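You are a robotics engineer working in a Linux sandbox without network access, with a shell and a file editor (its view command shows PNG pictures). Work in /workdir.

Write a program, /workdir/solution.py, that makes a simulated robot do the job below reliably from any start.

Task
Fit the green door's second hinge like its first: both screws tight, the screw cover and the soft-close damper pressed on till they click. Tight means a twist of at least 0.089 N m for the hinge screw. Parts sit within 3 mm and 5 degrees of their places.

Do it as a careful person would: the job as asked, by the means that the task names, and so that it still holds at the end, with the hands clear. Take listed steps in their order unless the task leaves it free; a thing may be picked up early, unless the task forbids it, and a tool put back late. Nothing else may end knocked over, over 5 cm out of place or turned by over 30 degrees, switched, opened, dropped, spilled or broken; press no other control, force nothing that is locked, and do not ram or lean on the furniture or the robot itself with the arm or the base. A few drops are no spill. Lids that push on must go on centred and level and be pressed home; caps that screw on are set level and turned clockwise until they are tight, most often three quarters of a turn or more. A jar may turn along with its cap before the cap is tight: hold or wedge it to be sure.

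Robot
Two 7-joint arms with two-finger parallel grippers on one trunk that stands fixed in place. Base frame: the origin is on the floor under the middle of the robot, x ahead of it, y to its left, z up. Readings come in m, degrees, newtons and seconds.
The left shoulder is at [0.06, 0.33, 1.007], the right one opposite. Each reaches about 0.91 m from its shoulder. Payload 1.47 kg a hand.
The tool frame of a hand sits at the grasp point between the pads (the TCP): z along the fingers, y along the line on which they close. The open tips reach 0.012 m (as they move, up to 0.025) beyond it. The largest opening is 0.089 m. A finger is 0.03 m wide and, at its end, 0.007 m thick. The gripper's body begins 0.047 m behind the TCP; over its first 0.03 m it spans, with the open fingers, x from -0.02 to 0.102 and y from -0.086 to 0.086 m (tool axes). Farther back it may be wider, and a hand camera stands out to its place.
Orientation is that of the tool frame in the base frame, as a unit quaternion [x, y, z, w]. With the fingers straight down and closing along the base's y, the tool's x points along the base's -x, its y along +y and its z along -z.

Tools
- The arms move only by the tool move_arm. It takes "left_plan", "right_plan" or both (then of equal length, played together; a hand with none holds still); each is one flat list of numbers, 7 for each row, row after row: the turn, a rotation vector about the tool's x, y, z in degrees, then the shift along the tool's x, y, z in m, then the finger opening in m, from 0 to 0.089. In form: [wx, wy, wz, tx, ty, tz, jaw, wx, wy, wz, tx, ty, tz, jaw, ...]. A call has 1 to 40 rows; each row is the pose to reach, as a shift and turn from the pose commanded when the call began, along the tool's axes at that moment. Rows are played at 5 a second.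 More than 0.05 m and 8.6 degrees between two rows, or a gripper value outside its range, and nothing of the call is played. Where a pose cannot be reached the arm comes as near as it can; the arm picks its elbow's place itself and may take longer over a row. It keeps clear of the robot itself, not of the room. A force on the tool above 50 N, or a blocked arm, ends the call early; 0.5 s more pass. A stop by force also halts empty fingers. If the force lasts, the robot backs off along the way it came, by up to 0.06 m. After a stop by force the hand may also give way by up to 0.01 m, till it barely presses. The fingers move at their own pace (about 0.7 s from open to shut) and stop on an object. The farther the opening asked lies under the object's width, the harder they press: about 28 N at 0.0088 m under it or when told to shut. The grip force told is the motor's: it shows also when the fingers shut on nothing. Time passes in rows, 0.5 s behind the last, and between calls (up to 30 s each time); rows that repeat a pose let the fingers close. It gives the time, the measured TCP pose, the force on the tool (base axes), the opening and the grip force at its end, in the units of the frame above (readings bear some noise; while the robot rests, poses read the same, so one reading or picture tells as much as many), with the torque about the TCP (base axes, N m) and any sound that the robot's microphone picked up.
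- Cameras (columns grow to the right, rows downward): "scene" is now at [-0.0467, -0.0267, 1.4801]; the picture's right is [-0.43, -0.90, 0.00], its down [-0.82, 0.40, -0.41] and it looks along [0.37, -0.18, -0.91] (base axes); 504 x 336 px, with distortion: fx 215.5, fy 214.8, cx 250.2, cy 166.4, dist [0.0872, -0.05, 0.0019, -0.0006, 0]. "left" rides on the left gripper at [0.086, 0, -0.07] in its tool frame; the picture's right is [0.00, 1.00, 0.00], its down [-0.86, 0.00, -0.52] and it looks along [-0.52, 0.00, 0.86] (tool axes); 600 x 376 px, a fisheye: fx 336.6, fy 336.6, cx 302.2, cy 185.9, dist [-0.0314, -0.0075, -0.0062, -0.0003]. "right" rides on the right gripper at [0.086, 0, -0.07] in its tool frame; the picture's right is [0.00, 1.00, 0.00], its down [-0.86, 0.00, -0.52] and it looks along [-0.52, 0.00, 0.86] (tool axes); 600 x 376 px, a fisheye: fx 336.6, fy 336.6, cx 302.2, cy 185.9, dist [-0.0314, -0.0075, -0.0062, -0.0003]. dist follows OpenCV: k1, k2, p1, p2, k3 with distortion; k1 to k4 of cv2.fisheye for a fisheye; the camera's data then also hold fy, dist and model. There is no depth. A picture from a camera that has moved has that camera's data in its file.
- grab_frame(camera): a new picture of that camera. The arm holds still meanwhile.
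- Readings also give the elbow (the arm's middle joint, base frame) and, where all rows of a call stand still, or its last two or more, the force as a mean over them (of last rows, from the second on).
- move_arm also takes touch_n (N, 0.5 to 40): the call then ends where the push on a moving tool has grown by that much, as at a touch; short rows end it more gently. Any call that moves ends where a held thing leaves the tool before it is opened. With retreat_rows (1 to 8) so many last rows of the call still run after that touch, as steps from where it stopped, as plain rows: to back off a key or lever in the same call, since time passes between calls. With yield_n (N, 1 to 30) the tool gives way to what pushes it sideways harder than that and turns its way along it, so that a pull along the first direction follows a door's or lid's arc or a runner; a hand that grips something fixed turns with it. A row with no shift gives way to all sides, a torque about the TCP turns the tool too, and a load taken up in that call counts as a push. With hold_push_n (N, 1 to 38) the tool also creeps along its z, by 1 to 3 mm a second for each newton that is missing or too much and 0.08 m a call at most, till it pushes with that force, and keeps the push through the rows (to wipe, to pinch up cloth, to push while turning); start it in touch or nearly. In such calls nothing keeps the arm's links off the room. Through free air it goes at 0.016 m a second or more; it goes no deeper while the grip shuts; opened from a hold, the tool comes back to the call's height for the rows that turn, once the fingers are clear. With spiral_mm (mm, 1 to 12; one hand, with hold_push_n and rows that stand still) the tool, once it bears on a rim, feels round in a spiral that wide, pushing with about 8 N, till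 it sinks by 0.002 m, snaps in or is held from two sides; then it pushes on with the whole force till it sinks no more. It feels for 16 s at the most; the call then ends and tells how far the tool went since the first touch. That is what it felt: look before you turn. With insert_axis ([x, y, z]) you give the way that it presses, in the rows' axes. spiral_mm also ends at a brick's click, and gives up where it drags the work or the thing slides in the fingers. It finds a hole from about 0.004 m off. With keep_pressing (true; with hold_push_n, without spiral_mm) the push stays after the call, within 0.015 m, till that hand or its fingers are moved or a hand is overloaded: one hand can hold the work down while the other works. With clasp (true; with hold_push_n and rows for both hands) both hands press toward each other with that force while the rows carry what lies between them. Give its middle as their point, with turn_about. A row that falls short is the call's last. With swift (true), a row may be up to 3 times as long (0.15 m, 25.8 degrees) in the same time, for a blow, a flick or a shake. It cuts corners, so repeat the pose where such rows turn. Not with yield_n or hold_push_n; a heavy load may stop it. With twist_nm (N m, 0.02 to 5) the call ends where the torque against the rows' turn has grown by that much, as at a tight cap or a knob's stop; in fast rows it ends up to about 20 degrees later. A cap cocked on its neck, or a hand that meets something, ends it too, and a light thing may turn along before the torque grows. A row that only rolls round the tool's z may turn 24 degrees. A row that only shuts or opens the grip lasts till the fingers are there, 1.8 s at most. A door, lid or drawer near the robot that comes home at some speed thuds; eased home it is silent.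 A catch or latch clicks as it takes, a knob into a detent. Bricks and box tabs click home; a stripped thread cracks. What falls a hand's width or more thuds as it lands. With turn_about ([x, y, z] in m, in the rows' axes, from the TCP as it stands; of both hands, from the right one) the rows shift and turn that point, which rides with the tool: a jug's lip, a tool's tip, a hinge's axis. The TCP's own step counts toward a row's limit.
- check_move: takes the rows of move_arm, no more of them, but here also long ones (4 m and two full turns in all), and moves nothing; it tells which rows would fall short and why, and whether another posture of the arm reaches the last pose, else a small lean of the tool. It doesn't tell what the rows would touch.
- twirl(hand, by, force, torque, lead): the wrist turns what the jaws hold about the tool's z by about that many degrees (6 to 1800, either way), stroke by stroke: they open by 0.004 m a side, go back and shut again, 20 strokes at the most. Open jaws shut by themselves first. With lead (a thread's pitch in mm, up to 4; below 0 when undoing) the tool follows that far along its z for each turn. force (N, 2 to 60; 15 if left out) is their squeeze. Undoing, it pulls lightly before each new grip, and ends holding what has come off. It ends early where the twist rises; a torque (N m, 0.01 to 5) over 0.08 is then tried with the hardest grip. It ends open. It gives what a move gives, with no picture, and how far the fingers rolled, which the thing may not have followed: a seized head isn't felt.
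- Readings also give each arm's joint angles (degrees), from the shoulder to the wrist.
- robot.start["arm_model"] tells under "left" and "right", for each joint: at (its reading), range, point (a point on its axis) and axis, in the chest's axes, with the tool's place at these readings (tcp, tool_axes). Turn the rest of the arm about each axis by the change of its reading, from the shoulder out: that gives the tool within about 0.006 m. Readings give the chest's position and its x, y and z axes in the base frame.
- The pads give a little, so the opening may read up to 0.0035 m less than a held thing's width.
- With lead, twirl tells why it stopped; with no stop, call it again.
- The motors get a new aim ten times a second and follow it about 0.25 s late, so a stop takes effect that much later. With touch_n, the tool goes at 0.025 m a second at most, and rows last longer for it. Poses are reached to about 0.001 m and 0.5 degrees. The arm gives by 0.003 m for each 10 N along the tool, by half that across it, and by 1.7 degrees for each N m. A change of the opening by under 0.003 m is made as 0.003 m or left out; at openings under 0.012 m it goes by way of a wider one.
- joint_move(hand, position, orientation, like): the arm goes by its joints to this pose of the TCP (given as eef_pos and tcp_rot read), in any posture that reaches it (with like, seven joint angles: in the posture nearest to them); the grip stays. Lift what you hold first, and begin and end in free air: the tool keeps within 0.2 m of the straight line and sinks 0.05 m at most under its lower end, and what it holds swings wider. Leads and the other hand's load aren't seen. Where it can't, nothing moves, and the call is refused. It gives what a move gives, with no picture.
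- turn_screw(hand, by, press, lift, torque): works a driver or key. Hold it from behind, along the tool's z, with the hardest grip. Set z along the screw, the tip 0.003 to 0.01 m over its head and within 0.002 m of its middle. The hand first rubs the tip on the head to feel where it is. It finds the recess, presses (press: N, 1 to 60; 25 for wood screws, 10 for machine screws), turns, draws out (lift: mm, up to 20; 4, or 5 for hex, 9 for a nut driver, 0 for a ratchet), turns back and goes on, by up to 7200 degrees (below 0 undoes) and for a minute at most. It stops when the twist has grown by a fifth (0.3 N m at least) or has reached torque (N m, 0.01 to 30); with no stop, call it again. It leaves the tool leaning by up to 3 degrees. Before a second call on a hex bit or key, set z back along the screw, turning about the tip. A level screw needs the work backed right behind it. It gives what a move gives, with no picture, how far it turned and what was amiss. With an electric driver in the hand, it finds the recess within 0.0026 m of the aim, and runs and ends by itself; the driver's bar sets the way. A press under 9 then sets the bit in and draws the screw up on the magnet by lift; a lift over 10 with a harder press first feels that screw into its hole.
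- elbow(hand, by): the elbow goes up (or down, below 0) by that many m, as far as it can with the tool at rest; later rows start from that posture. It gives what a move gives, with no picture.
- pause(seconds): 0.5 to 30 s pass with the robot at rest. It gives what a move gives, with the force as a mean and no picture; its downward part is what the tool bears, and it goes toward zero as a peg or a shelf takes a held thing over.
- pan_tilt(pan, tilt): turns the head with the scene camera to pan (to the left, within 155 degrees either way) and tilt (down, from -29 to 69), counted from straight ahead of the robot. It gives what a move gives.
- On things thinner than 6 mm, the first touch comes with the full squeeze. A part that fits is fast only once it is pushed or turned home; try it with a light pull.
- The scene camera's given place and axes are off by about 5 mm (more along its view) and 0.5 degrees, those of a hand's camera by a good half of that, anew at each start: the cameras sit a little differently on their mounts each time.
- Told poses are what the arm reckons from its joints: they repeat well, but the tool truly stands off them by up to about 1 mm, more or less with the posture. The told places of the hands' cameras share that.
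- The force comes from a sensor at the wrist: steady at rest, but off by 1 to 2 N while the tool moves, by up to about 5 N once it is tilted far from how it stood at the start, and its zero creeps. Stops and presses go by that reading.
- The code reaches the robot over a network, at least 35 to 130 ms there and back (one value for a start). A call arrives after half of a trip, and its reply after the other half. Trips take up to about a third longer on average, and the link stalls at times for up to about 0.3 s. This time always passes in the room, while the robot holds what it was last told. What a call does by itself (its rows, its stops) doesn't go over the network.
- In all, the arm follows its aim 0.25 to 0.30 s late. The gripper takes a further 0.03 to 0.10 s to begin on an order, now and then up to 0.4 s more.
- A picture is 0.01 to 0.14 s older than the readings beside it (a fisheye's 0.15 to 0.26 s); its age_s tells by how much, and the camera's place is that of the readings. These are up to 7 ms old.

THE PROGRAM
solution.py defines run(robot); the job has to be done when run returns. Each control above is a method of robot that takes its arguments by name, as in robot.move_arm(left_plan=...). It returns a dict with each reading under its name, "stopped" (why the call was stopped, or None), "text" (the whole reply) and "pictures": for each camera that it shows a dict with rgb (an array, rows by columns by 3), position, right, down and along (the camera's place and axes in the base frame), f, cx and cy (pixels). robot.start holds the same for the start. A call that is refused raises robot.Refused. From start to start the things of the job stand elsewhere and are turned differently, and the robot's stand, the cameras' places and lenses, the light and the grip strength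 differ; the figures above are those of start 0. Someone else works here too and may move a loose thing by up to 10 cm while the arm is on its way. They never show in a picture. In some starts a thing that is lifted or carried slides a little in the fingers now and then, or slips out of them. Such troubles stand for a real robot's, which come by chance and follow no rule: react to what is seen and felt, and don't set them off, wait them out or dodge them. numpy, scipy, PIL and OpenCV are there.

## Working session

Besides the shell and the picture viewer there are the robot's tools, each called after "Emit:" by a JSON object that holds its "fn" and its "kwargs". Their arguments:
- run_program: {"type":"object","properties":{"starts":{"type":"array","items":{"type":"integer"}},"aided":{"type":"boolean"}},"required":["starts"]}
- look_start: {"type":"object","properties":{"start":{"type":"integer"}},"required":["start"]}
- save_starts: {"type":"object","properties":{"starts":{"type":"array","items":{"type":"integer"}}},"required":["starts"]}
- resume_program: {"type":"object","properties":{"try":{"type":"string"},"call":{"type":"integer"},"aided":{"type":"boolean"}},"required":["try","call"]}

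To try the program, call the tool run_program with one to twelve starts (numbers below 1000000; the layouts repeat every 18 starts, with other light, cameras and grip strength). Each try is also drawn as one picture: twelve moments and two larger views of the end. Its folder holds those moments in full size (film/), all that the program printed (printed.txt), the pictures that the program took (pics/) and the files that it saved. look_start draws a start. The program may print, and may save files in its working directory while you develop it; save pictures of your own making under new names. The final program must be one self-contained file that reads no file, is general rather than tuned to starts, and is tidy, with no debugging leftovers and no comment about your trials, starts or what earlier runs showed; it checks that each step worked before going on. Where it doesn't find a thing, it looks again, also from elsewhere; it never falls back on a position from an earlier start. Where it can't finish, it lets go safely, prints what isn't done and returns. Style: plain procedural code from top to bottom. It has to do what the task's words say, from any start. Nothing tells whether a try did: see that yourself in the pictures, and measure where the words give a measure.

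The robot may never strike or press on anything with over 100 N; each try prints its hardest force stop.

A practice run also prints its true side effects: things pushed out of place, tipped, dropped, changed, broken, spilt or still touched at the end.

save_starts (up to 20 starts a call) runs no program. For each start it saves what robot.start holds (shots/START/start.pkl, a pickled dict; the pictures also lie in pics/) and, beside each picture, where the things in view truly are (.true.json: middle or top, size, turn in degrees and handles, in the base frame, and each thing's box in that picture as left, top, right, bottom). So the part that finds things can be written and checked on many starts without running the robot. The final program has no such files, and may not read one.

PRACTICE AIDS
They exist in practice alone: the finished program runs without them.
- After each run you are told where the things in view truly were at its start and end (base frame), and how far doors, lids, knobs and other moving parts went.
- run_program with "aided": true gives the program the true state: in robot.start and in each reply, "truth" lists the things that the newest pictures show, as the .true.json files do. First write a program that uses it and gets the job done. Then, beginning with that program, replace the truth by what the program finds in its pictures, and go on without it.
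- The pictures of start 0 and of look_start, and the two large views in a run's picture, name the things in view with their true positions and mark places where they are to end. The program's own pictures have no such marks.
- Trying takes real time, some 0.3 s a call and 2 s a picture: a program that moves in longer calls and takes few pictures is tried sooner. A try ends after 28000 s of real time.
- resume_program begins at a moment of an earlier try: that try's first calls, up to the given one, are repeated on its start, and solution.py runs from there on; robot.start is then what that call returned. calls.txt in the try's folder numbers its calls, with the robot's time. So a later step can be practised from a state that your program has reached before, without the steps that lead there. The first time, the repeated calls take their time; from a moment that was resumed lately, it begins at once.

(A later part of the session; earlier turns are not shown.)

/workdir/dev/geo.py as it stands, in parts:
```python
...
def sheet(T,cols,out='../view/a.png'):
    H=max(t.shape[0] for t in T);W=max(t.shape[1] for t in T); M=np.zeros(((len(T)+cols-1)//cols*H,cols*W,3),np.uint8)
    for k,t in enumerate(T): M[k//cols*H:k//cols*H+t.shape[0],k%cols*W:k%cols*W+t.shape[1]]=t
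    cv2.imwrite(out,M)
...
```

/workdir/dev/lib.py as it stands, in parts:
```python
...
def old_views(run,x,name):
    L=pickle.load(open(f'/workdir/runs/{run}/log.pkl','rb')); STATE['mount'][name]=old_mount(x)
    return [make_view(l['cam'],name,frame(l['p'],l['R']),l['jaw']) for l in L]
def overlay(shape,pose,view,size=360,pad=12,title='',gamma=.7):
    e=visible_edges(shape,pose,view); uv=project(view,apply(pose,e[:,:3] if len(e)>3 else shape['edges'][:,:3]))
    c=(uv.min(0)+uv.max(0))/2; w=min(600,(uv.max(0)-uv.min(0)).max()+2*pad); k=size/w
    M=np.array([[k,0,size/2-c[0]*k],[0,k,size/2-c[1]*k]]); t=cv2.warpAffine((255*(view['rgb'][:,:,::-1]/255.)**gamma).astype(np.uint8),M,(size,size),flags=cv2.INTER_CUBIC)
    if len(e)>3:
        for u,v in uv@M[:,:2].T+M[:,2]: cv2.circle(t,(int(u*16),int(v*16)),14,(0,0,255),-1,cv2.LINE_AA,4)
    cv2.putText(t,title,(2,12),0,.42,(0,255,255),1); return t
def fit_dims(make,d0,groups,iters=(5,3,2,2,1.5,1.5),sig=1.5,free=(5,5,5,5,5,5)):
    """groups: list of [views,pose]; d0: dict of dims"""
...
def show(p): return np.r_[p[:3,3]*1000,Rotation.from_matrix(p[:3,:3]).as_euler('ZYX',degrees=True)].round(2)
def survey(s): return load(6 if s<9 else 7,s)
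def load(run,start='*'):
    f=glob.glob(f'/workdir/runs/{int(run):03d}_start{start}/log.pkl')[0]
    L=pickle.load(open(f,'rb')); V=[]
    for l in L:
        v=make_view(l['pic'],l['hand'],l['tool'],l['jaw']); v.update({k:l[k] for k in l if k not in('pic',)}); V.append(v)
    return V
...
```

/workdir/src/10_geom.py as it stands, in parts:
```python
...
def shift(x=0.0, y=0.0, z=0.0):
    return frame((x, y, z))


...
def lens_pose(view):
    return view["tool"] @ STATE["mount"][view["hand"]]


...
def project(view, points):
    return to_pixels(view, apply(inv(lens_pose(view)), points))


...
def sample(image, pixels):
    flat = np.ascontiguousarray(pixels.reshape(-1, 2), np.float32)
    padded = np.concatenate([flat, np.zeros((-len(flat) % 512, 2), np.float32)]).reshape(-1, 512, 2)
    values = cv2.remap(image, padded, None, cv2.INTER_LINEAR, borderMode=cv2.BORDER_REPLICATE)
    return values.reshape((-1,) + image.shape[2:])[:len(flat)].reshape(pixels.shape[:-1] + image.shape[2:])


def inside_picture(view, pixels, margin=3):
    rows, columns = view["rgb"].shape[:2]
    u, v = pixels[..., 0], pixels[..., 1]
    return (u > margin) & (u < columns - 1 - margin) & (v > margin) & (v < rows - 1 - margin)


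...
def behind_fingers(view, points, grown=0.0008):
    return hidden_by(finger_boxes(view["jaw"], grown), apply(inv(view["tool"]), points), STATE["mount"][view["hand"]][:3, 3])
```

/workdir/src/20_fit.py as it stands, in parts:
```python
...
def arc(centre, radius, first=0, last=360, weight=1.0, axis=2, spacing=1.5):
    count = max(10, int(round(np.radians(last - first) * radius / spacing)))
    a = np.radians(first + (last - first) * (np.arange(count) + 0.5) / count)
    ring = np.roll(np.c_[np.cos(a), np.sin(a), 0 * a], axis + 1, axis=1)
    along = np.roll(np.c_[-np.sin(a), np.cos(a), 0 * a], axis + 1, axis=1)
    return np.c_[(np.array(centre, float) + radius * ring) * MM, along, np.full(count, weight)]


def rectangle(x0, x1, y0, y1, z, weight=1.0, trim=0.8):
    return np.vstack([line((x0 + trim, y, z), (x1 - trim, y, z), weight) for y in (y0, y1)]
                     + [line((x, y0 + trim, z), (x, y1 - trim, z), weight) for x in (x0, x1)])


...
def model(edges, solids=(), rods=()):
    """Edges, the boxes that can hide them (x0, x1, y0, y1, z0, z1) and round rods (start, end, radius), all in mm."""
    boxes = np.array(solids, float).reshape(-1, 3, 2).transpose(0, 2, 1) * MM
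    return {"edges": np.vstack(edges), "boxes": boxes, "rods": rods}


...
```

```bash
cd /workdir && cat dev/geo.py dev/d3.py dev/ex4.py dev/ex3.py dev/ex2.py dev/ex1.py dev/kin.py dev/v.py dev/c.py; ls runs
```

```text
import numpy as np, cv2, pickle
from scipy.spatial.transform import Rotation as Rot
from scipy.optimize import least_squares
from scipy import ndimage as ndi
np.set_printoptions(precision=4,suppress=True,linewidth=200)
MOUNT_R=Rot.from_euler('y',-31.15,degrees=True).as_matrix()@np.array([[0,-1,0],[1,0,0],[0,0,1.]])
MOUNT_P=np.array([.086,0,-.07])
def campose(l,x=np.zeros(6),mode='cam'):
    c=l['cam']
    if mode=='cam': C=np.array(c['position']); R=np.array([c['right'],c['down'],c['along']]).T; R=Rot.from_matrix(R).as_matrix()
    else: C=l['p']+l['R']@MOUNT_P; R=l['R']@MOUNT_R
    return C+R@MOUNT_R.T@x[:3], R@Rot.from_rotvec(x[3:6]).as_matrix()
def proj(l,P,x=np.zeros(6),mode='cam'):
    C,R=campose(l,x,mode); c=l['cam']; q=(np.asarray(P)-C)@R
    r=np.hypot(q[...,0],q[...,1])+1e-12; t=np.arctan2(r,q[...,2]); k=c['dist']; t2=t*t
    td=t*(1+t2*(k[0]+t2*(k[1]+t2*(k[2]+t2*k[3]))))
    fs=1+(x[6] if len(x)>6 else 0)
    return np.stack([c['cx']+fs*c['f']*td*q[...,0]/r,c['cy']+fs*c['fy']*td*q[...,1]/r],-1)
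def ray(l,uv,x=np.zeros(6),mode='cam'):
    C,R=campose(l,x,mode); c=l['cam']; uv=np.asarray(uv,float)
    a=(uv[...,0]-c['cx'])/c['f']; b=(uv[...,1]-c['cy'])/c['fy']; td=np.hypot(a,b)+1e-12; t=td.copy(); k=c['dist']
    for _ in range(12):
        t2=t*t; t=td/(1+t2*(k[0]+t2*(k[1]+t2*(k[2]+t2*k[3]))))
    return C,np.stack([np.sin(t)*a/td,np.sin(t)*b/td,np.cos(t)],-1)@R.T
def onz(l,uv,z,x=np.zeros(6),mode='cam'):
    C,d=ray(l,uv,x,mode); return C+d*((z-C[2])/d[...,2])[...,None]
def ortho(l,O,ex,ey,n,m,res,x=np.zeros(6),mode='cam'):
    i,j=np.meshgrid((np.arange(n)-(n-1)/2)*res,(np.arange(m)-(m-1)/2)*res)
    P=np.asarray(O)+i[...,None]*np.asarray(ex)+j[...,None]*np.asarray(ey)
    uv=proj(l,P,x,mode).astype(np.float32)
    return cv2.remap(l['cam']['rgb'],uv[...,0],uv[...,1],cv2.INTER_CUBIC)
def grid_ortho(l,O,ex,ey,w,h,res,x,tick=0.005,title=''):
    n,m=int(w/res),int(h/res); im=ortho(l,O,ex,ey,n,m,res,x,'tool')[:,:,::-1].copy()
    im=(255*(im/255.)**0.7).astype(np.uint8); ov=im.copy()
    for k in range(-30,31):
        u=int(round((n-1)/2+k*tick/res)); v=int(round((m-1)/2+k*tick/res)); col=(0,0,255) if k==0 else ((255,255,0) if k%2==0 else (255,160,0))
        cv2.line(ov,(u,0),(u,m),col,1); cv2.line(ov,(0,v),(n,v),col,1)
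    im=cv2.addWeighted(im,.8,ov,.2,0)
    for k in range(-30,31,2):
        u=int(round((n-1)/2+k*tick/res)); v=int(round((m-1)/2+k*tick/res))
        cv2.putText(im,str(int(k*tick*1000)),(u-8,m-3),0,.33,(0,255,255),1); cv2.putText(im,str(int(k*tick*1000)),(1,v+3),0,.33,(0,255,255),1)
    cv2.putText(im,title,(25,12),0,.45,(0,255,255),1); return im
def sheet(T,cols,out='../view/a.png'):
    H=max(t.shape[0] for t in T);W=max(t.shape[1] for t in T); M=np.zeros(((len(T)+cols-1)//cols*H,cols*W,3),np.uint8)
    for k,t in enumerate(T): M[k//cols*H:k//cols*H+t.shape[0],k%cols*W:k%cols*W+t.shape[1]]=t
    cv2.imwrite(out,M)
def dots(l):
    g=l['cam']['rgb'].astype(np.float32).mean(2); bg=cv2.morphologyEx(cv2.GaussianBlur(g,(0,0),.7),cv2.MORPH_CLOSE,cv2.getStructuringElement(2,(21,21)))
    d=1-g/np.maximum(bg,1); lab,n=ndi.label((d>.55)&(bg>40)); out=[]
    for k,s in enumerate(ndi.find_objects(lab)):
        m=lab==k+1
        if 6<m.sum()<260 and s[0].start>2 and s[1].start>2 and s[0].stop<373 and s[1].stop<597:
            mm=ndi.binary_dilation(m,iterations=2); w=np.clip((d-.15)/.6,0,1)*mm; cy,cx=ndi.center_of_mass(w); out.append((cx,cy))
    return np.array(out).reshape(-1,2)
def calib(L,idx,P0):
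    D={i:dots(L[i]) for i in idx}; x=np.zeros(6);P=np.array(P0,float)
    for tol in(16,8,3,2):
        obs=[]
        for i in idx:
            if not len(D[i]): continue
            for k in range(len(P)):
                uv=proj(L[i],P[k],x,'tool'); d=np.linalg.norm(D[i]-uv,axis=1); C,_=campose(L[i]); v=C-P[k]
                if d.min()<tol and v[2]/np.linalg.norm(v)>.55 and np.linalg.norm(v)<.36: obs.append((i,k,D[i][d.argmin()]))
        def f(v): 
            PP=v[6:].reshape(-1,3); return np.concatenate([proj(L[i],PP[k],v[:6],'tool')-uv for i,k,uv in obs]+[(PP-P0).ravel()*20])
        s=least_squares(f,np.r_[x,P.ravel()],loss='soft_l1',f_scale=.7,x_scale=.001); x=s.x[:6];P=s.x[6:].reshape(-1,3)
    print(len(obs),'med',np.median(np.abs(s.fun)),x[:3]*1000,np.degrees(x[3:6]));print(P); return x,P
def tri(obs,x):
    A=np.zeros((3,3));b=np.zeros(3)
    for l,uv in obs:
        C,d=ray(l,uv,x,'tool'); M=np.eye(3)-np.outer(d,d); A+=M;b+=M@C
    return np.linalg.solve(A,b)
from lib import *
A=old_views('003_start0',np.load('x003_tool.npy'),'a'); B=old_views('004_start14',np.load('x004.npy'),'b')
def meanview(V,hand):
    pic=dict(V[0]); pic['rgb']=np.mean([v['rgb'] for v in V],0).astype(np.float32); return make_view(pic,hand,np.eye(4),.0887)
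a=meanview([A[i] for i in(1,2,5,6,7,9,10,15,18,24,29,30)],'a'); b=meanview([B[i] for i in(0,1,2,13,15,17,18)],'b')
def fingers(y1,y1b,y2,y2b,y3,y3b,y4,y4b,z5,y6,z6,r6,r7):
    E=[]
    for s in(1,-1):
        E+=[line((-10,s*y1,11),(10,s*y1b,11),spacing=.7),line((-15,s*y2,5),(-15,s*y2b,-24),spacing=1),line((16,s*y3,7),(16,s*y3b,-1),spacing=.7),line((9,s*y4,-3),(9,s*y4b,-12),spacing=.7),line((15,s*47.3,z5),(15,s*50.8,z5),spacing=.4)]
        E+=[arc((18,s*y6,z6),r6,10 if s>0 else 90,90 if s>0 else 170,axis=0,spacing=.4),arc((18,s*y6,z6),r7,axis=0,spacing=.5,weight=.5)]
    m=model(E); m['is_hand']=True; return m
d0=dict(y1=44.8,y1b=44.8,y2=44.8,y2b=44.8,y3=51.5,y3b=51.5,y4=56.5,y4b=56.5,z5=11,y6=57,z6=-28,r6=5.5)
for k in range(1):
    for v in (a,):
        for uv,xx in [((96,337),19),((96,320),19),((130,269),9),((110,311),9)]:
            e=lens_pose(v)[:3,3]; l=sight_lines(v,np.array(uv,float)); print(uv,(e+l*(xx*MM-e[0])/l[0])*1000)
d0.update(y6=50.7,z6=-36.6,r6=5,r7=3.3)
g=[[[a,b],np.eye(4)]]
sh=fit_dims(fingers,d0,g,free=(0,0,0,0,0,0),iters=(6,5,4,3,2,2,1.5,1.5),sig=3)
for v in(a,b): v['rgb']=v['rgb'].astype(np.uint8)
sheet([overlay(sh,np.eye(4),v,900,gamma=.5)[280:620] for v in(a,b)],2)
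for v,n in((a,'a'),(b,'b')):
    true=STATE['mount'][n]; STATE['mount'][n]=NOMINAL_MOUNT
    s2=dict(sh); e=sh['edges'].copy(); e[:,:3]=apply(inv(NOMINAL_MOUNT),e[:,:3]); e[:,3:6]=e[:,3:6]@NOMINAL_MOUNT[:3,:3]; s2['edges']=e
    P,s=fit_pose(s2,[v],NOMINAL_MOUNT,(4,4,4,.4,.4,.4),(14,12,8,6,4,3,2,1.5,1.5)); M=NOMINAL_MOUNT@inv(P)@NOMINAL_MOUNT
    print(s,show(inv(true)@M), [(apply(M@inv(true),q)-q)*1000 for q in([0,0,.02],[0,0,.2])])
def run(robot):
    robot=begin(robot,0)
    try: go(robot)
    finally: dump()
def go(robot):
    h='right'
    def present():
        A=upright((.36,-.10,.90),110); move(robot,h,upright((.3,-.059,.90),102),A,A@turn('y',80))
        c=apply(tool_pose(h),[0,0,.02])
        for f,t,d in((100,-45,.15),(75,-40,.15),(125,-40,.15)):
            L=upright((0,0,0),f)@turn('y',t); M=L@NOMINAL_MOUNT; L[:3,3]=c-d*(M[:3,2]-.15*M[:3,1])-M[:3,3]
            print(move(robot,'left',upright((.36,.15,1.0),f),L),show(L)); look(robot,'left')
        move(robot,'left',upright((.36,.15,1.0),90),PARKS['left']); move(robot,h,A)
    set_jaw(robot,'left',OPEN); P=tool_pose(h)
    present()
    move(robot,h,shift(0,0,.05)@P,P); set_jaw(robot,h,.072); move(robot,h,shift(0,0,.08)@P)
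    D=shift(.282,.062,.74)@turn('z',227)@shift(-.0068); f=47; c=D[:3,3]
    move(robot,h,upright((c[0],c[1],.84),f),jaw=.04)
    move(robot,h,upright((c[0],c[1],.74+.0253+.011),f),touch_n=3); set_jaw(robot,h,0); move(robot,h,upright((c[0],c[1],.9),f))
    present()
def run(robot):
    robot=begin(robot,2)
    try: go(robot)
    finally: dump()
def go(robot):
    park_both(robot); h='right'
    move(robot,h,upright((.30,-.26,1.04),60),upright((.30,-.22,.88),75)); v=look(robot,h)
    H=true_hinge(T(robot,'loose cup hinge')[0]); print(show(H))
    c=apply(H,[-.035,0,.015]); f=heading(H[:3,0])
    G=upright((c[0],c[1],.74+.006+.0253),f)
    move(robot,h,shift(0,0,.05)@G,jaw=.04); look(robot,h)
    move(robot,h,G,touch_n=4); settle(robot,h,G); look(robot,h)
    set_jaw(robot,h,0); held=inv(tool_pose(h))@H
    move(robot,h,shift(0,0,.08)@G); look(robot,h)
    S=shift(.4147,-.055,.762)
    move(robot,h,shift(0,0,.08)@S@inv(held)); look(robot,h)
    move(robot,h,shift(0,0,.02)@S@inv(held)); settle(robot,h,shift(0,0,.02)@S@inv(held)); look(robot,h)
import pickle
def run(robot):
    note(robot.start); STATE.update(jaw={'left':OPEN,'right':OPEN},mount={'left':NOMINAL_MOUNT,'right':NOMINAL_MOUNT}); LOG=[]
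    def shot(h):
        r=robot.grab_frame(camera=h); LOG.append(dict(pic=r['pictures'][h],hand=h,tool=tool_pose(h),jaw=opening(h),truth=r.get('truth'),q=STATE['reading'][h+'_joint angles']))
    park={'left':upright((.25,.52,1.1),45),'right':upright((.25,-.52,1.1),-45)}
    for h in('left','right'):
        p=tool_pose(h); p[2,3]=1.11; move(robot,h,p); take_posture(robot,h,park[h])
    for h,views in(('right',[((.40,-.26,1.04),0),((.40,-.06,1.04),90),((.34,-.18,1.04),155),((.30,-.18,.92),155),((.30,.04,.92),180)]),('left',[((.40,.16,1.04),0),((.40,.0,1.04),-90),((.30,-.12,.92),180),((.30,.14,.92),-165)])):
        for p,f in views:
            ok=move(robot,h,upright(p,f),rest=2); shot(h)
            if not ok: print('short',h,p,f,miss(h,upright(p,f)),STATE['reading'][h+'_joint angles'])
        p=tool_pose(h); p[2,3]=1.05; move(robot,h,p,park[h])
    pickle.dump(LOG,open('log.pkl','wb'))
def run(robot):
    init(robot); home(robot)
    H=[0.302,0.0,0.752]
    look('top',[.33,-.03,.75],180,30,.3)
    for yaw,pitch,dist in[(180,30,.17),(246,30,.17),(246,-10,.18),(156,-5,.18),(156,-35,.17),(110,-10,.18),(66,30,.17),(66,-30,.18),(20,0,.18),(-24,-10,.18)]:
        look('hinge',H,yaw,pitch,dist)
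    go([.3,0.0,.9],down(40),quiet=True)
    for yaw,pitch,dist in[(-9,-20,.14),(40,0,.14),(81,30,.14),(81,-20,.15),(171,30,.14),(171,-15,.15)]:
        look('screw',[0.375,0.023,0.743],yaw,pitch,dist)
    go([.35,-0.05,.88],down(180),quiet=True)
    look('bore',[.42,-.055,.76],180,10,.2)
    look('bore',[.42,-.055,.76],200,30,.2)
    go([.35,-0.05,1.02],down(180),quiet=True)
    go([.35,-0.05,1.02],down(60),quiet=True)
    for yaw,pitch,dist,z in[(0,-25,.25,.85),(-10,-40,.2,.83)]:
        look('driver',[0.486,-0.247,z],yaw,pitch,dist)
    go([.33,-0.2,1.04],down(0),quiet=True)
    look('driver',[0.486,-0.247,.966],0,20,.2)
    go([.4,-0.1,1.04],down(0),quiet=True)
    go([.4,-0.05,1.0],down(90),quiet=True)
    go([.4,0.30,1.02],down(270,-55),hand='left')
    for yaw,jaw in[(90,.089),(90,.03),(90,0.006),(180,.006),(270,.006)]:
        go([.4,0.0,1.0],down(yaw),jaw=jaw,hold=4,quiet=True); shot('hand','left'); S.log[-1]['rp']=pose(S.r)
    save()
import pickle,numpy as np
from scipy.spatial.transform import Rotation as Rot
from scipy.optimize import least_squares
st=pickle.load(open('/workdir/shots/0/start.pkl','rb'))
def fk(h,q,full=False):
    m=st['arm_model'][h]; R=np.eye(3); t=np.zeros(3); pts=[]
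    for a,p,q0,qi in zip(m['axis'],m['point'],m['at'],q):
        a=np.array(a);p=np.array(p); pts.append(R@p+t+[0,0,1.007])
        Ri=Rot.from_rotvec(a/np.linalg.norm(a)*np.radians(qi-q0)).as_matrix()
        t=t+R@(p-Ri@p); R=R@Ri
    P=R@np.array(m['tcp'])+t+[0,0,1.007]; RR=R@np.array(m['tool_axes']).T
    return (P,RR,np.array(pts)) if full else (P,RR)
def down(yaw=0.0, pitch=0.0, roll=0.0):
    return Rot.from_euler('z',yaw,degrees=True).as_matrix()@np.diag([-1.0,1.0,-1.0])@Rot.from_euler('yx',[pitch,roll],degrees=True).as_matrix()
def ik(h,p,R,q0):
    rg=np.array(st['arm_model'][h]['range'])
    def f(q):
        P,RR=fk(h,q); return np.r_[(P-p)*1000,Rot.from_matrix(R.T@RR).as_rotvec(degrees=True)*3,(q-q0)*0.002]
    s=least_squares(f,np.clip(q0,rg[:,0]+3,rg[:,1]-3),bounds=(rg[:,0]+2,rg[:,1]-2)); return s.x,np.linalg.norm(s.fun[:6])
if __name__=='__main__':
    np.set_printoptions(precision=3,suppress=True,linewidth=200)
    for p,yaw,pitch in [((.36,-.1,1.0),180,0),((.36,-.1,1.0),0,0),((.41,-.09,.8),180,0),((.41,-.09,.8),90,0),((.24,-.25,.76),180,0),((.4,.22,.76),180,0),((.41,-.09,.96),180,0),((.3,-.14,.78),180,-45),((.3,-.14,.78),180,45),((.3,-.14,.78),90,55),((.3,-.14,.78),90,-55),((.3,-.14,.78),180,55),((.3,-.14,.78),180,-55)]:
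        q,e=ik('right',np.array(p),down(yaw,pitch),np.array([40,0,0,70,0,70,0.]));print(p,yaw,pitch,q.round(0),round(e,2),fk('right',q,True)[2][[3,4]].ravel(),down(yaw,pitch)[:,2])
    q,e=ik('left',np.array([.3,.5,1.05]),down(180),np.array([-30,0,0,70,0,70,0.]));print(q,e,fk('left',q,True)[2])
from lib import *
V=load(sys.argv[1],sys.argv[2]); idx=[int(i) for i in sys.argv[4].split(',')] if len(sys.argv)>4 else range(len(V)); sc=float(sys.argv[3]) if len(sys.argv)>3 else .8
sheet([thumb(V[i],sc,'%d %s %s'%(i,V[i]['hand'],V[i].get('tag',''))) for i in idx],max(1,int(1500/(600*sc))))
from lib import *
V=load(sys.argv[1],sys.argv[2]); u,w,s,k=[int(x) for x in sys.argv[3].split(',')]; idx=[int(i) for i in sys.argv[4].split(',')] if len(sys.argv)>4 else range(len(V))
T=[]
for i in idx:
    t=cv2.resize((255*(V[i]['rgb'][max(w-s,0):w+s,u-s:u+s,::-1]/255.)**(float(sys.argv[5]) if len(sys.argv)>5 else .7)).astype(np.uint8),None,fx=k,fy=k,interpolation=cv2.INTER_CUBIC); cv2.putText(t,str(i),(2,12),0,.45,(0,255,255),1); T.append(t)
sheet(T,1500//(2*s*k))
002_start0
003_start0
004_start14
005_start1
006_start0
006_start1
006_start2
006_start3
006_start4
006_start5
006_start6
006_start7
006_start8
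007_start10
007_start11
007_start12
007_start13
007_start14
007_start15
007_start16
007_start17
007_start9
008_start0
009_start0
010_start0
011_start0
012_start0
013_start0
014_start0
015_start0
016_start0
017_start0
018_start0
019_start0
020_start0
021_start0
022_start0
023_start0
```

```bash
cd /workdir && cat shots/0/pics/*scene*.true.json | head -c 3500; ls shots/0 shots/0/pics
```

```text
{"time_s": 0.0, "things": [{"name": "loose cup hinge", "centre": [0.297, -0.238, 0.752], "size": [0.062, 0.092, 0.032], "yaw": -15.0, "tilt": 19, "foot_top_z": [0.722, 0.782], "box": [249, 145, 274, 158]}, {"name": "hinge screw", "centre": [0.351, -0.068, 0.743], "size": [0.009, 0.009, 0.016], "yaw": -113.0, "tilt": 78, "foot_top_z": [0.736, 0.751]}, {"name": "hinge screw", "centre": [0.357, -0.134, 0.743], "size": [0.009, 0.009, 0.016], "yaw": -34.0, "tilt": 78, "foot_top_z": [0.736, 0.751]}, {"name": "hinge screw cover", "centre": [0.274, -0.059, 0.745], "size": [0.062, 0.017, 0.01], "yaw": 12.0, "tilt": 0, "foot_top_z": [0.74, 0.75], "box": [214, 167, 227, 183]}, {"name": "soft-close damper", "centre": [0.282, 0.062, 0.751], "size": [0.022, 0.045, 0.022], "yaw": 137.0, "tilt": 0, "foot_top_z": [0.74, 0.762], "box": [180, 181, 193, 190]}, {"name": "electric cross screwdriver", "centre": [0.469, -0.235, 0.899], "size": [0.042, 0.042, 0.134], "yaw": -91.0, "tilt": 0, "foot_top_z": [0.832, 0.966], "box": [232, 72, 248, 106]}, {"name": "way bar (green end pushed in: it drives in; red: o", "centre": [0.464, -0.235, 0.848], "moves": "slides", "axis": [-1.0, 0.01, -0.01], "now": 0.005, "shut_open": [-0.005, 0.005]}, {"name": "electric cross screwdriver shaft", "centre": [0.47, -0.235, 0.795], "moves": "turns", "axis": [-0.01, 0.0, 1.0], "pivot": [0.47, -0.235, 0.746], "now": 0.0, "shut_open":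 [0.0, 360.0]}, {"name": "tool block", "centre": [0.47, -0.235, 0.775], "size": [0.105, 0.07, 0.07], "yaw": -91.0, "tilt": 0, "foot_top_z": [0.74, 0.81], "box": [225, 98, 258, 130]}, {"name": "hinge leaflet", "centre": [0.709, -0.015, 0.873], "size": [0.42, 0.193, 0.265], "yaw": -90.0, "tilt": 0, "foot_top_z": [0.74, 1.005], "box": [76, 11, 226, 131]}, {"name": "handover label", "centre": [0.433, 0.335, 0.8], "size": [0.05, 0.076, 0.0], "yaw": -90.0, "tilt": 0, "foot_top_z": [0.8, 0.801], "box": [80, 164, 99, 189]}, {"name": "label feeder", "centre": [0.473, 0.335, 0.77], "size": [0.08, 0.103, 0.06], "yaw": -90.0, "tilt": 0, "foot_top_z": [0.74, 0.8], "box": [75, 152, 112, 187]}]}shots/0:
pics
start.pkl

shots/0/pics:
000_left.json
000_left.png
000_left.true.json
000_right.json
000_right.png
000_right.true.json
000_scene.json
000_scene.png
000_scene.true.json
```

View /workdir/start0/pics/000_scene.png

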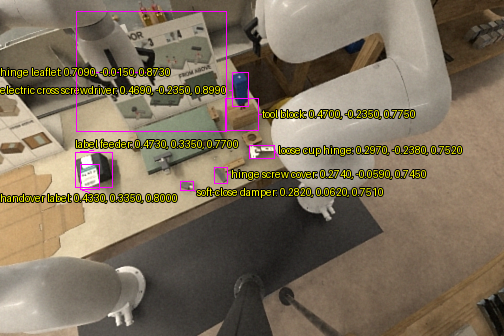

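```bash
cd /workdir/dev && python3 v.py 6 0 0.8 && cp ../view/a.png ../view/b.png && cat > o1.py <<'E'
from lib import *
def ortho(v,z,x0=.18,x1=.64,y0=-.44,y1=.34,res=.001):
    X,Y=np.meshgrid(np.arange(x1,x0,-res),np.arange(y1,y0,-res),indexing='ij'); P=np.stack([X,Y,np.full_like(X,z)],-1)
    uv=project(v,P); im=sample(v['rgb'],uv); ok=inside_picture(v,uv)&~behind_fingers(v,P.reshape(-1,3),.002).reshape(X.shape)
    return im*ok[...,None]
if __name__=='__main__':
    T=[]
    for s in map(int,sys.argv[1].split(',')):
        V=survey(s)
        for i in map(int,sys.argv[2].split(',')):
            t=np.ascontiguousarray(ortho(V[i],.745)[:,:,::-1]); cv2.putText(t,'%d/%d'%(s,i),(2,14),0,.5,(0,255,255),1); T.append(t)
    sheet(T,2)
E
python3 o1.py 1,2,3 2,6
```

```text
(no output)
```

View /workdir/view/b.png

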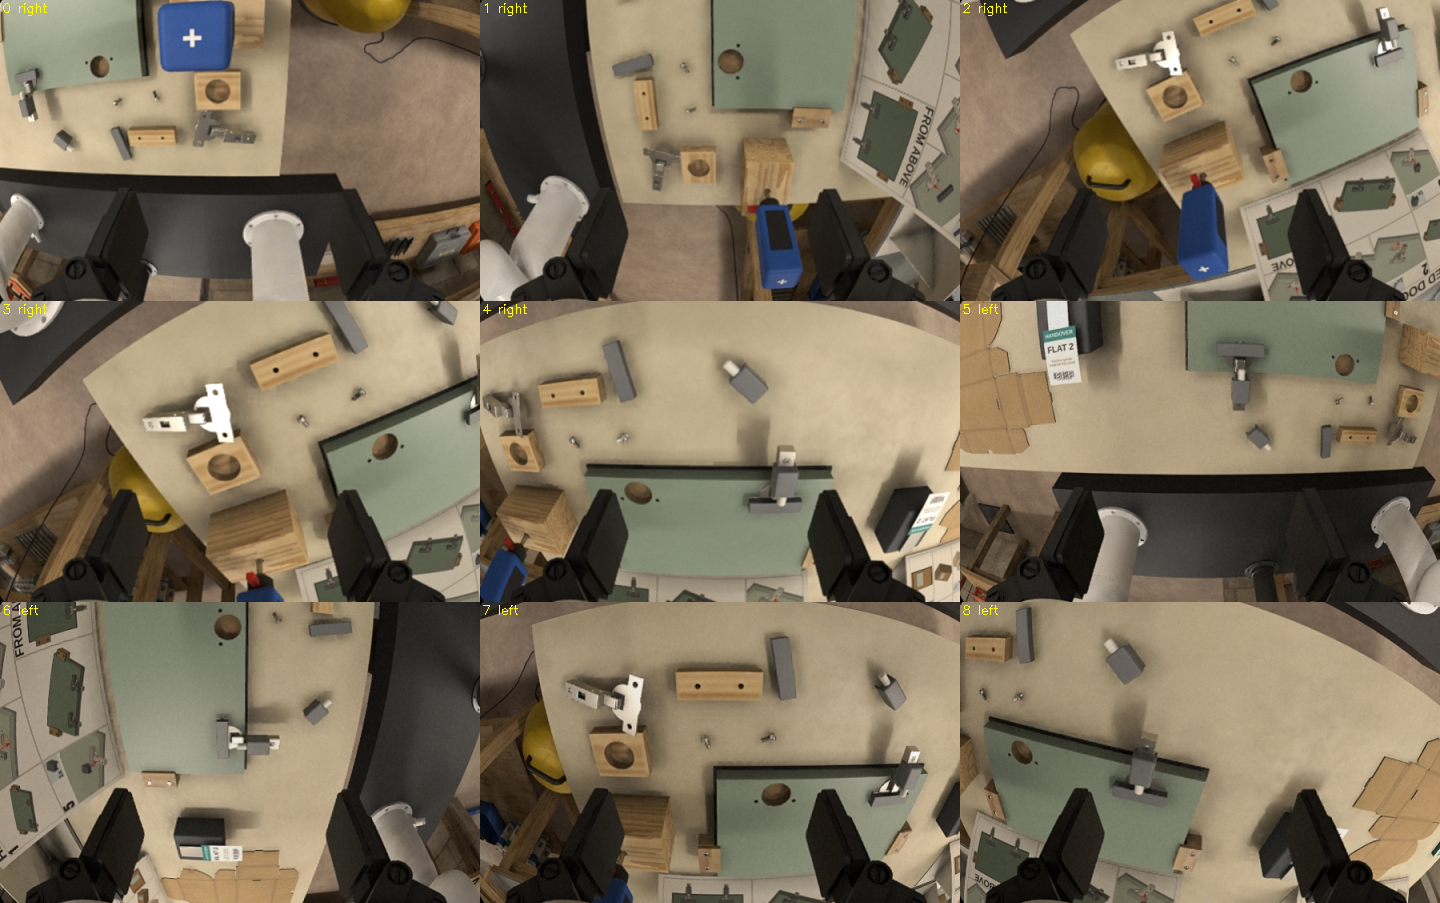

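View /workdir/view/a.png

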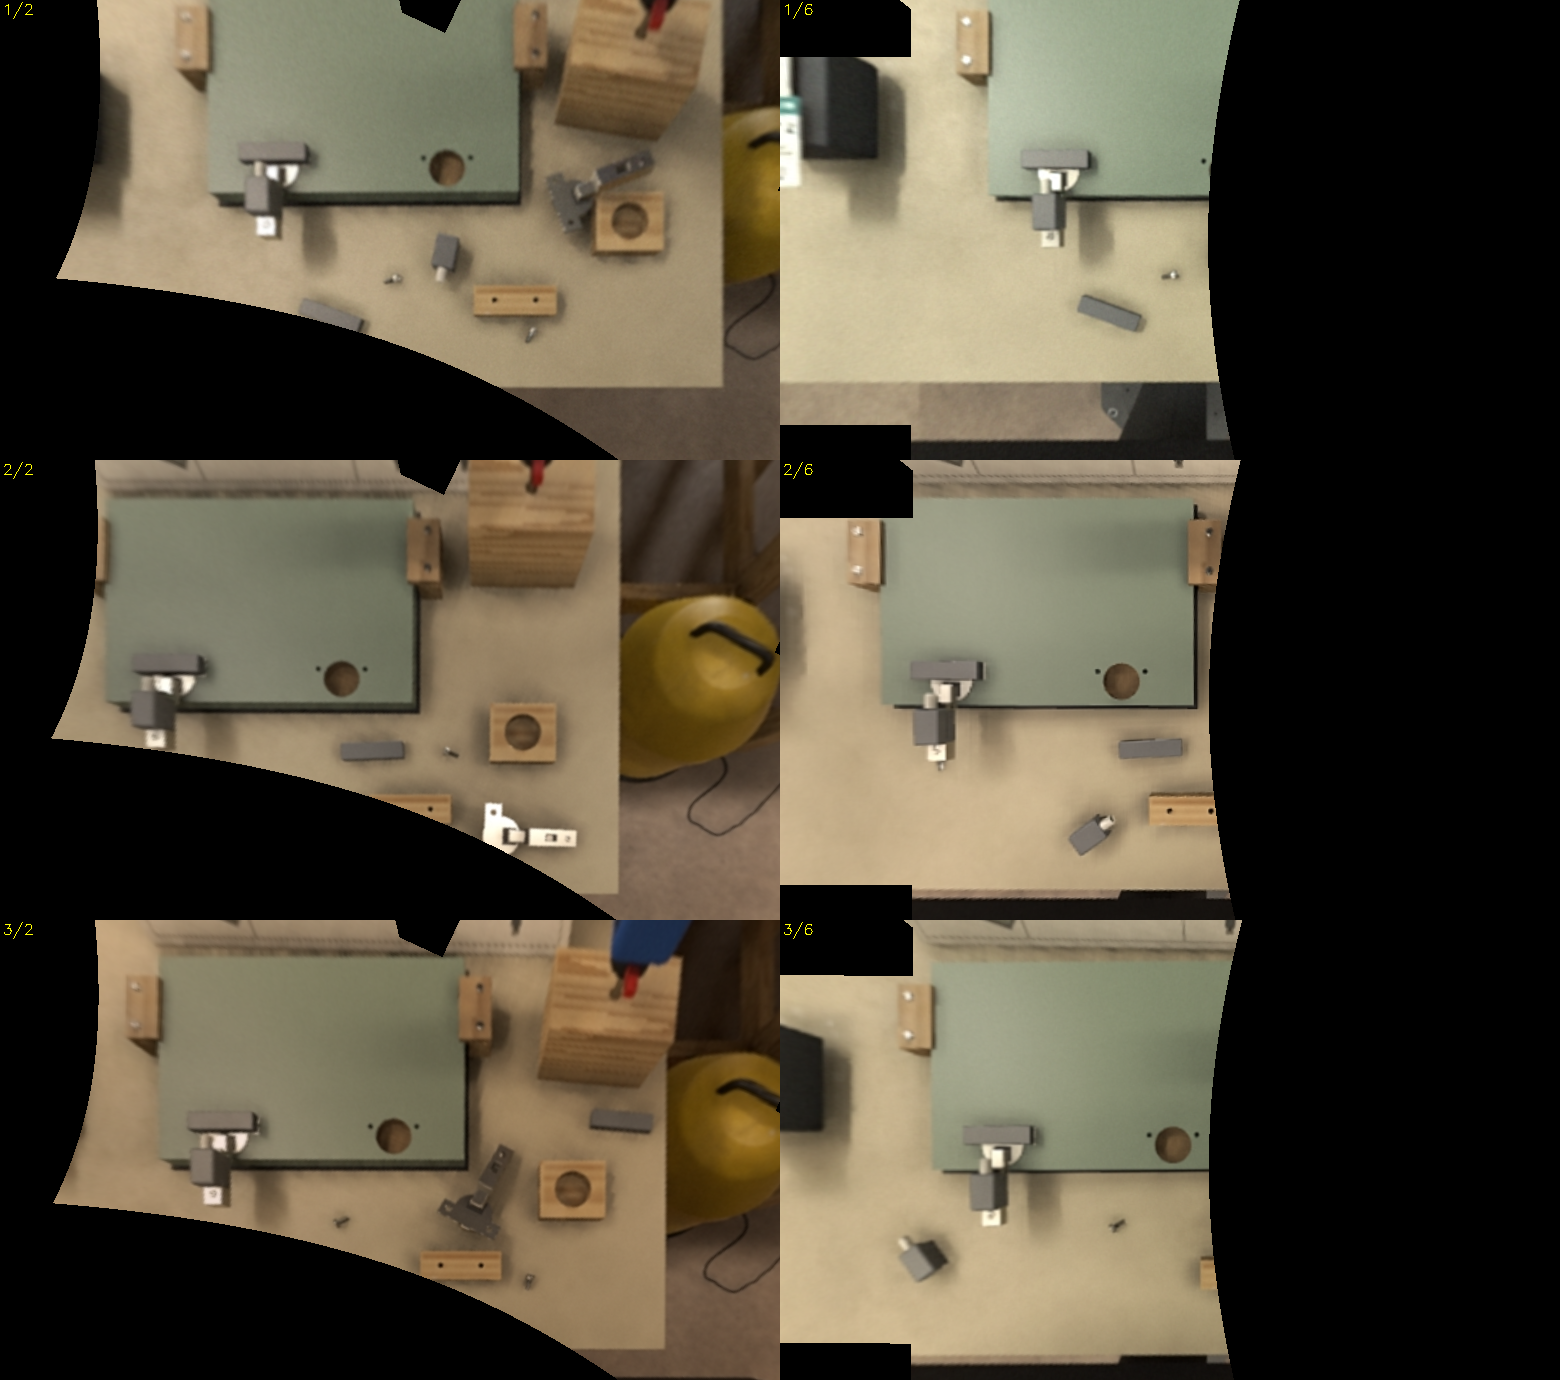

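```bash
cd /workdir/dev && cat > o2.py <<'E'
from lib import *
def mosaic(V,z=.748,x0=.2,x1=.62,y0=-.42,y1=.30,res=.0014):
    X,Y=np.meshgrid(np.arange(x1,x0,-res),np.arange(y1,y0,-res),indexing='ij'); P=np.stack([X,Y,np.full_like(X,z)],-1)
    best=np.full(X.shape,9.); out=np.zeros(X.shape+(3,),np.uint8)
    for v in V:
        uv=project(v,P); im=sample(v['rgb'],uv); ok=inside_picture(v,uv)&~behind_fingers(v,P.reshape(-1,3),.004).reshape(X.shape)
        d=lens_pose(v)[:3,3]-P; c=np.where(ok,np.hypot(d[...,0],d[...,1])/d[...,2],9)
        out[c<best]=im[c<best]; best=np.minimum(best,c)
    return out
if __name__=='__main__':
    T=[]
    for s in range(int(sys.argv[1]),int(sys.argv[2])):
        V=survey(s); t=np.ascontiguousarray(mosaic([V[i] for i in (1,2,3,4,6,7,8)])[:,:,::-1]); cv2.putText(t,'%d'%s,(2,14),0,.5,(0,255,255),1); T.append(t)
    sheet(T,3)
E
python3 o2.py 0 9; cp ../view/a.png ../view/b.png; python3 o2.py 9 18
```

```text
(no output)
```

View /workdir/view/b.png

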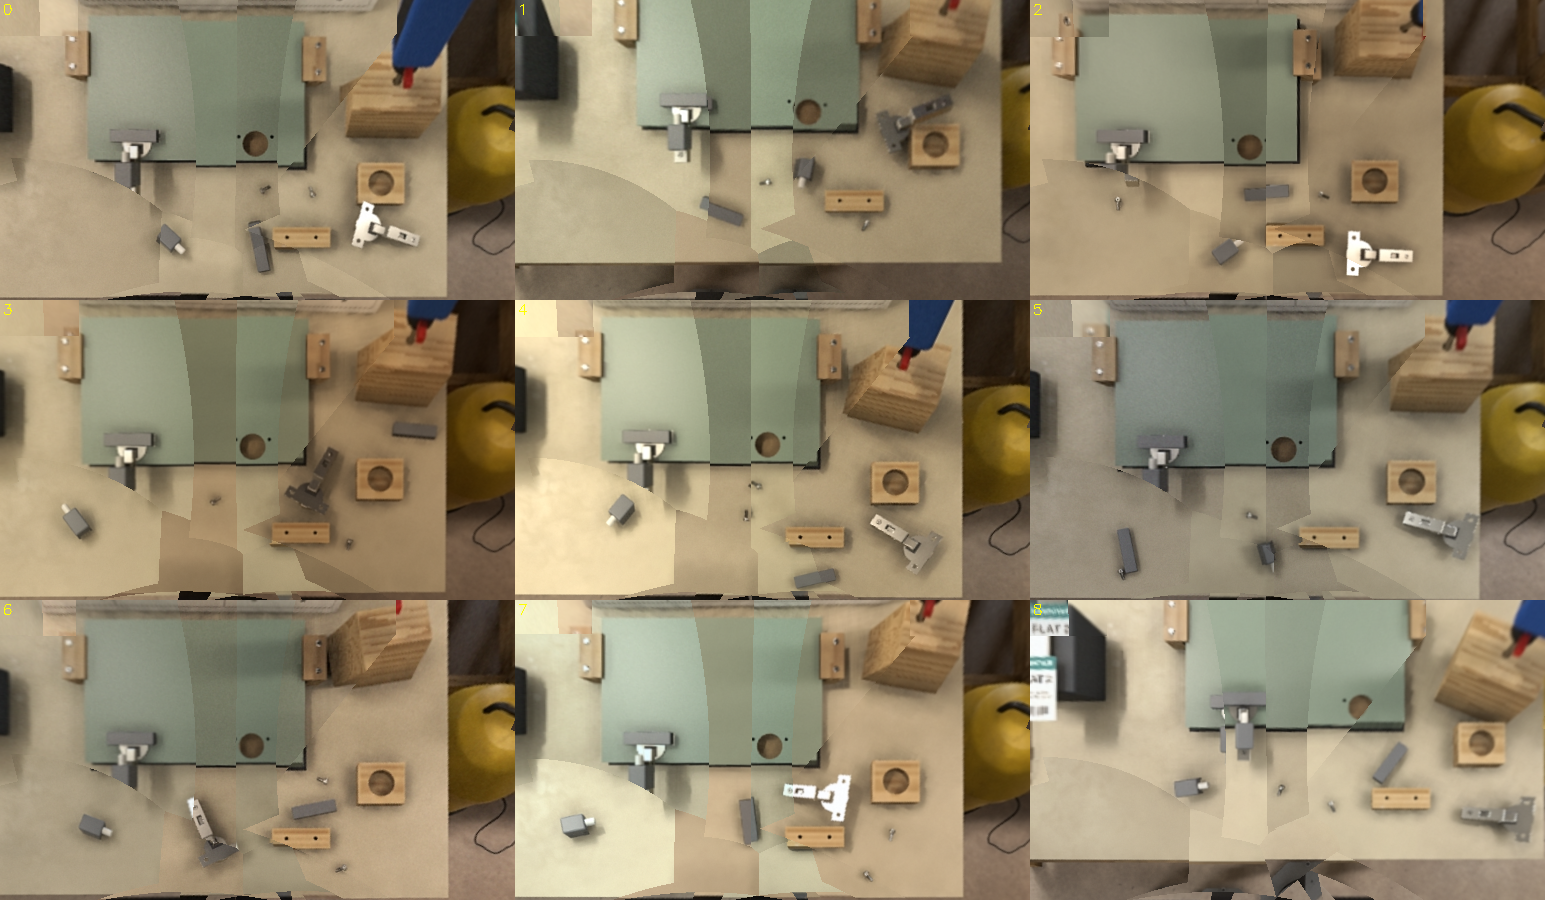

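View /workdir/view/a.png

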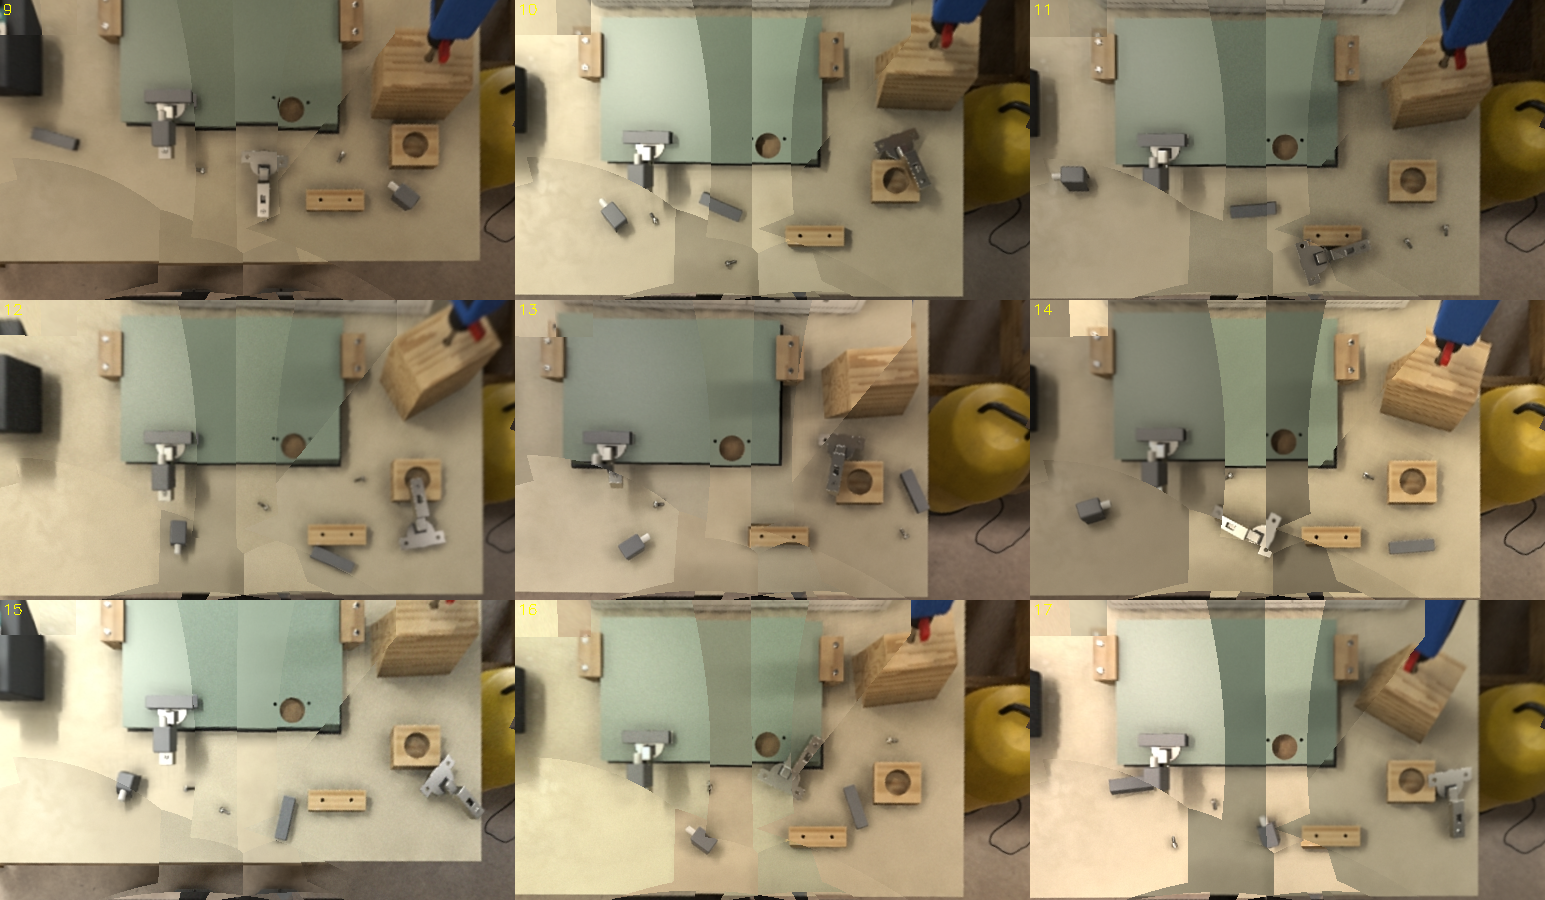

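```bash
cd /workdir/dev && cat > f1.py <<'E'
from lib import *
# joint fit of dims + per-start mounts + per-start door pose, on surveys
def bench(x0=-23,x1=177,y0=-70,y1=230,r=17.5,hr=2,hx=9.5,hy=22.5,rx0=-138,rx1=-112,ry0=-105,ry1=-25,rz=-6,rhr=2.7,cx0=-80,cx1=-24,cy0=-205,cy1=-143,cz=-2,cr=17.7,kx0=95,kx1=155,ky0=-95,ky1=-65,kz=8):
    E=[rectangle(x0,x1,y0,y1,0),arc((0,0,0),r),arc((hx,hy,0),hr),arc((hx,-hy,0),hr),
       rectangle(rx0,rx1,ry0,ry1,rz)]+[arc(((rx0+rx1)/2,(ry0+ry1)/2+s*20,rz),rhr) for s in(1,-1)]+[rectangle(cx0,cx1,cy0,cy1,cz),arc(((cx0+cx1)/2,(cy0+cy1)/2,cz),cr),
       rectangle(kx0,kx1,ky0,ky1,kz),rectangle(kx0,kx1,160-ky1,160-ky0,kz)]
    return model(E,[(kx0,kx1,ky0,ky1,-22,kz),(kx0,kx1,160-ky1,160-ky0,-22,kz),(-72,18,149,171,0,33)])
if __name__=='__main__':
    A=old_views('003_start0',np.load('x003_tool.npy'),'a'); B=old_views('004_start14',np.load('x004.npy'),'b')
    import inspect
    d0={k:v.default for k,v in inspect.signature(bench).parameters.items()}
    print(len(A),len(B))
    D=shift(.4147,-.055,.762)
    g=[[A[::2],D.copy()],[B[::2],D.copy()]]
    sh=fit_dims(bench,d0,g,free=(1,1,1,.01,.01,.5),iters=(8,6,5,4,3,2,2,1.5),sig=5)
    print(show(g[0][1]),show(g[1][1]))
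    sheet([overlay(sh,g[0][1],v,500)for v in A[0:12:2]],3)
E
time python3 f1.py
```

```text
45 27
{'x0': -22.54, 'x1': 180.55, 'y0': -68.14, 'y1': 228.06, 'r': 17.27, 'hr': 2.29, 'hx': 9.54, 'hy': 22.5, 'rx0': -138.55, 'rx1': -110.64, 'ry0': -104.91, 'ry1': -24.99, 'rz': -6.28, 'rhr': 2.53, 'cx0': -77.48, 'cx1': -21.69, 'cy0': -206.98, 'cy1': -143.12, 'cz': -4.01, 'cr': 17.84, 'kx0': 90.71, 'kx1': 150.26, 'ky0': -94.21, 'ky1': -63.65, 'kz': 5.76} med 0.2584556768754665
[414.58 -55.13 761.84  -0.01   0.     0.02] [414.7  -55.01 761.71   0.02   0.02  -0.02]
real	0m22.945s
user	0m22.009s
sys	0m0.599s
```

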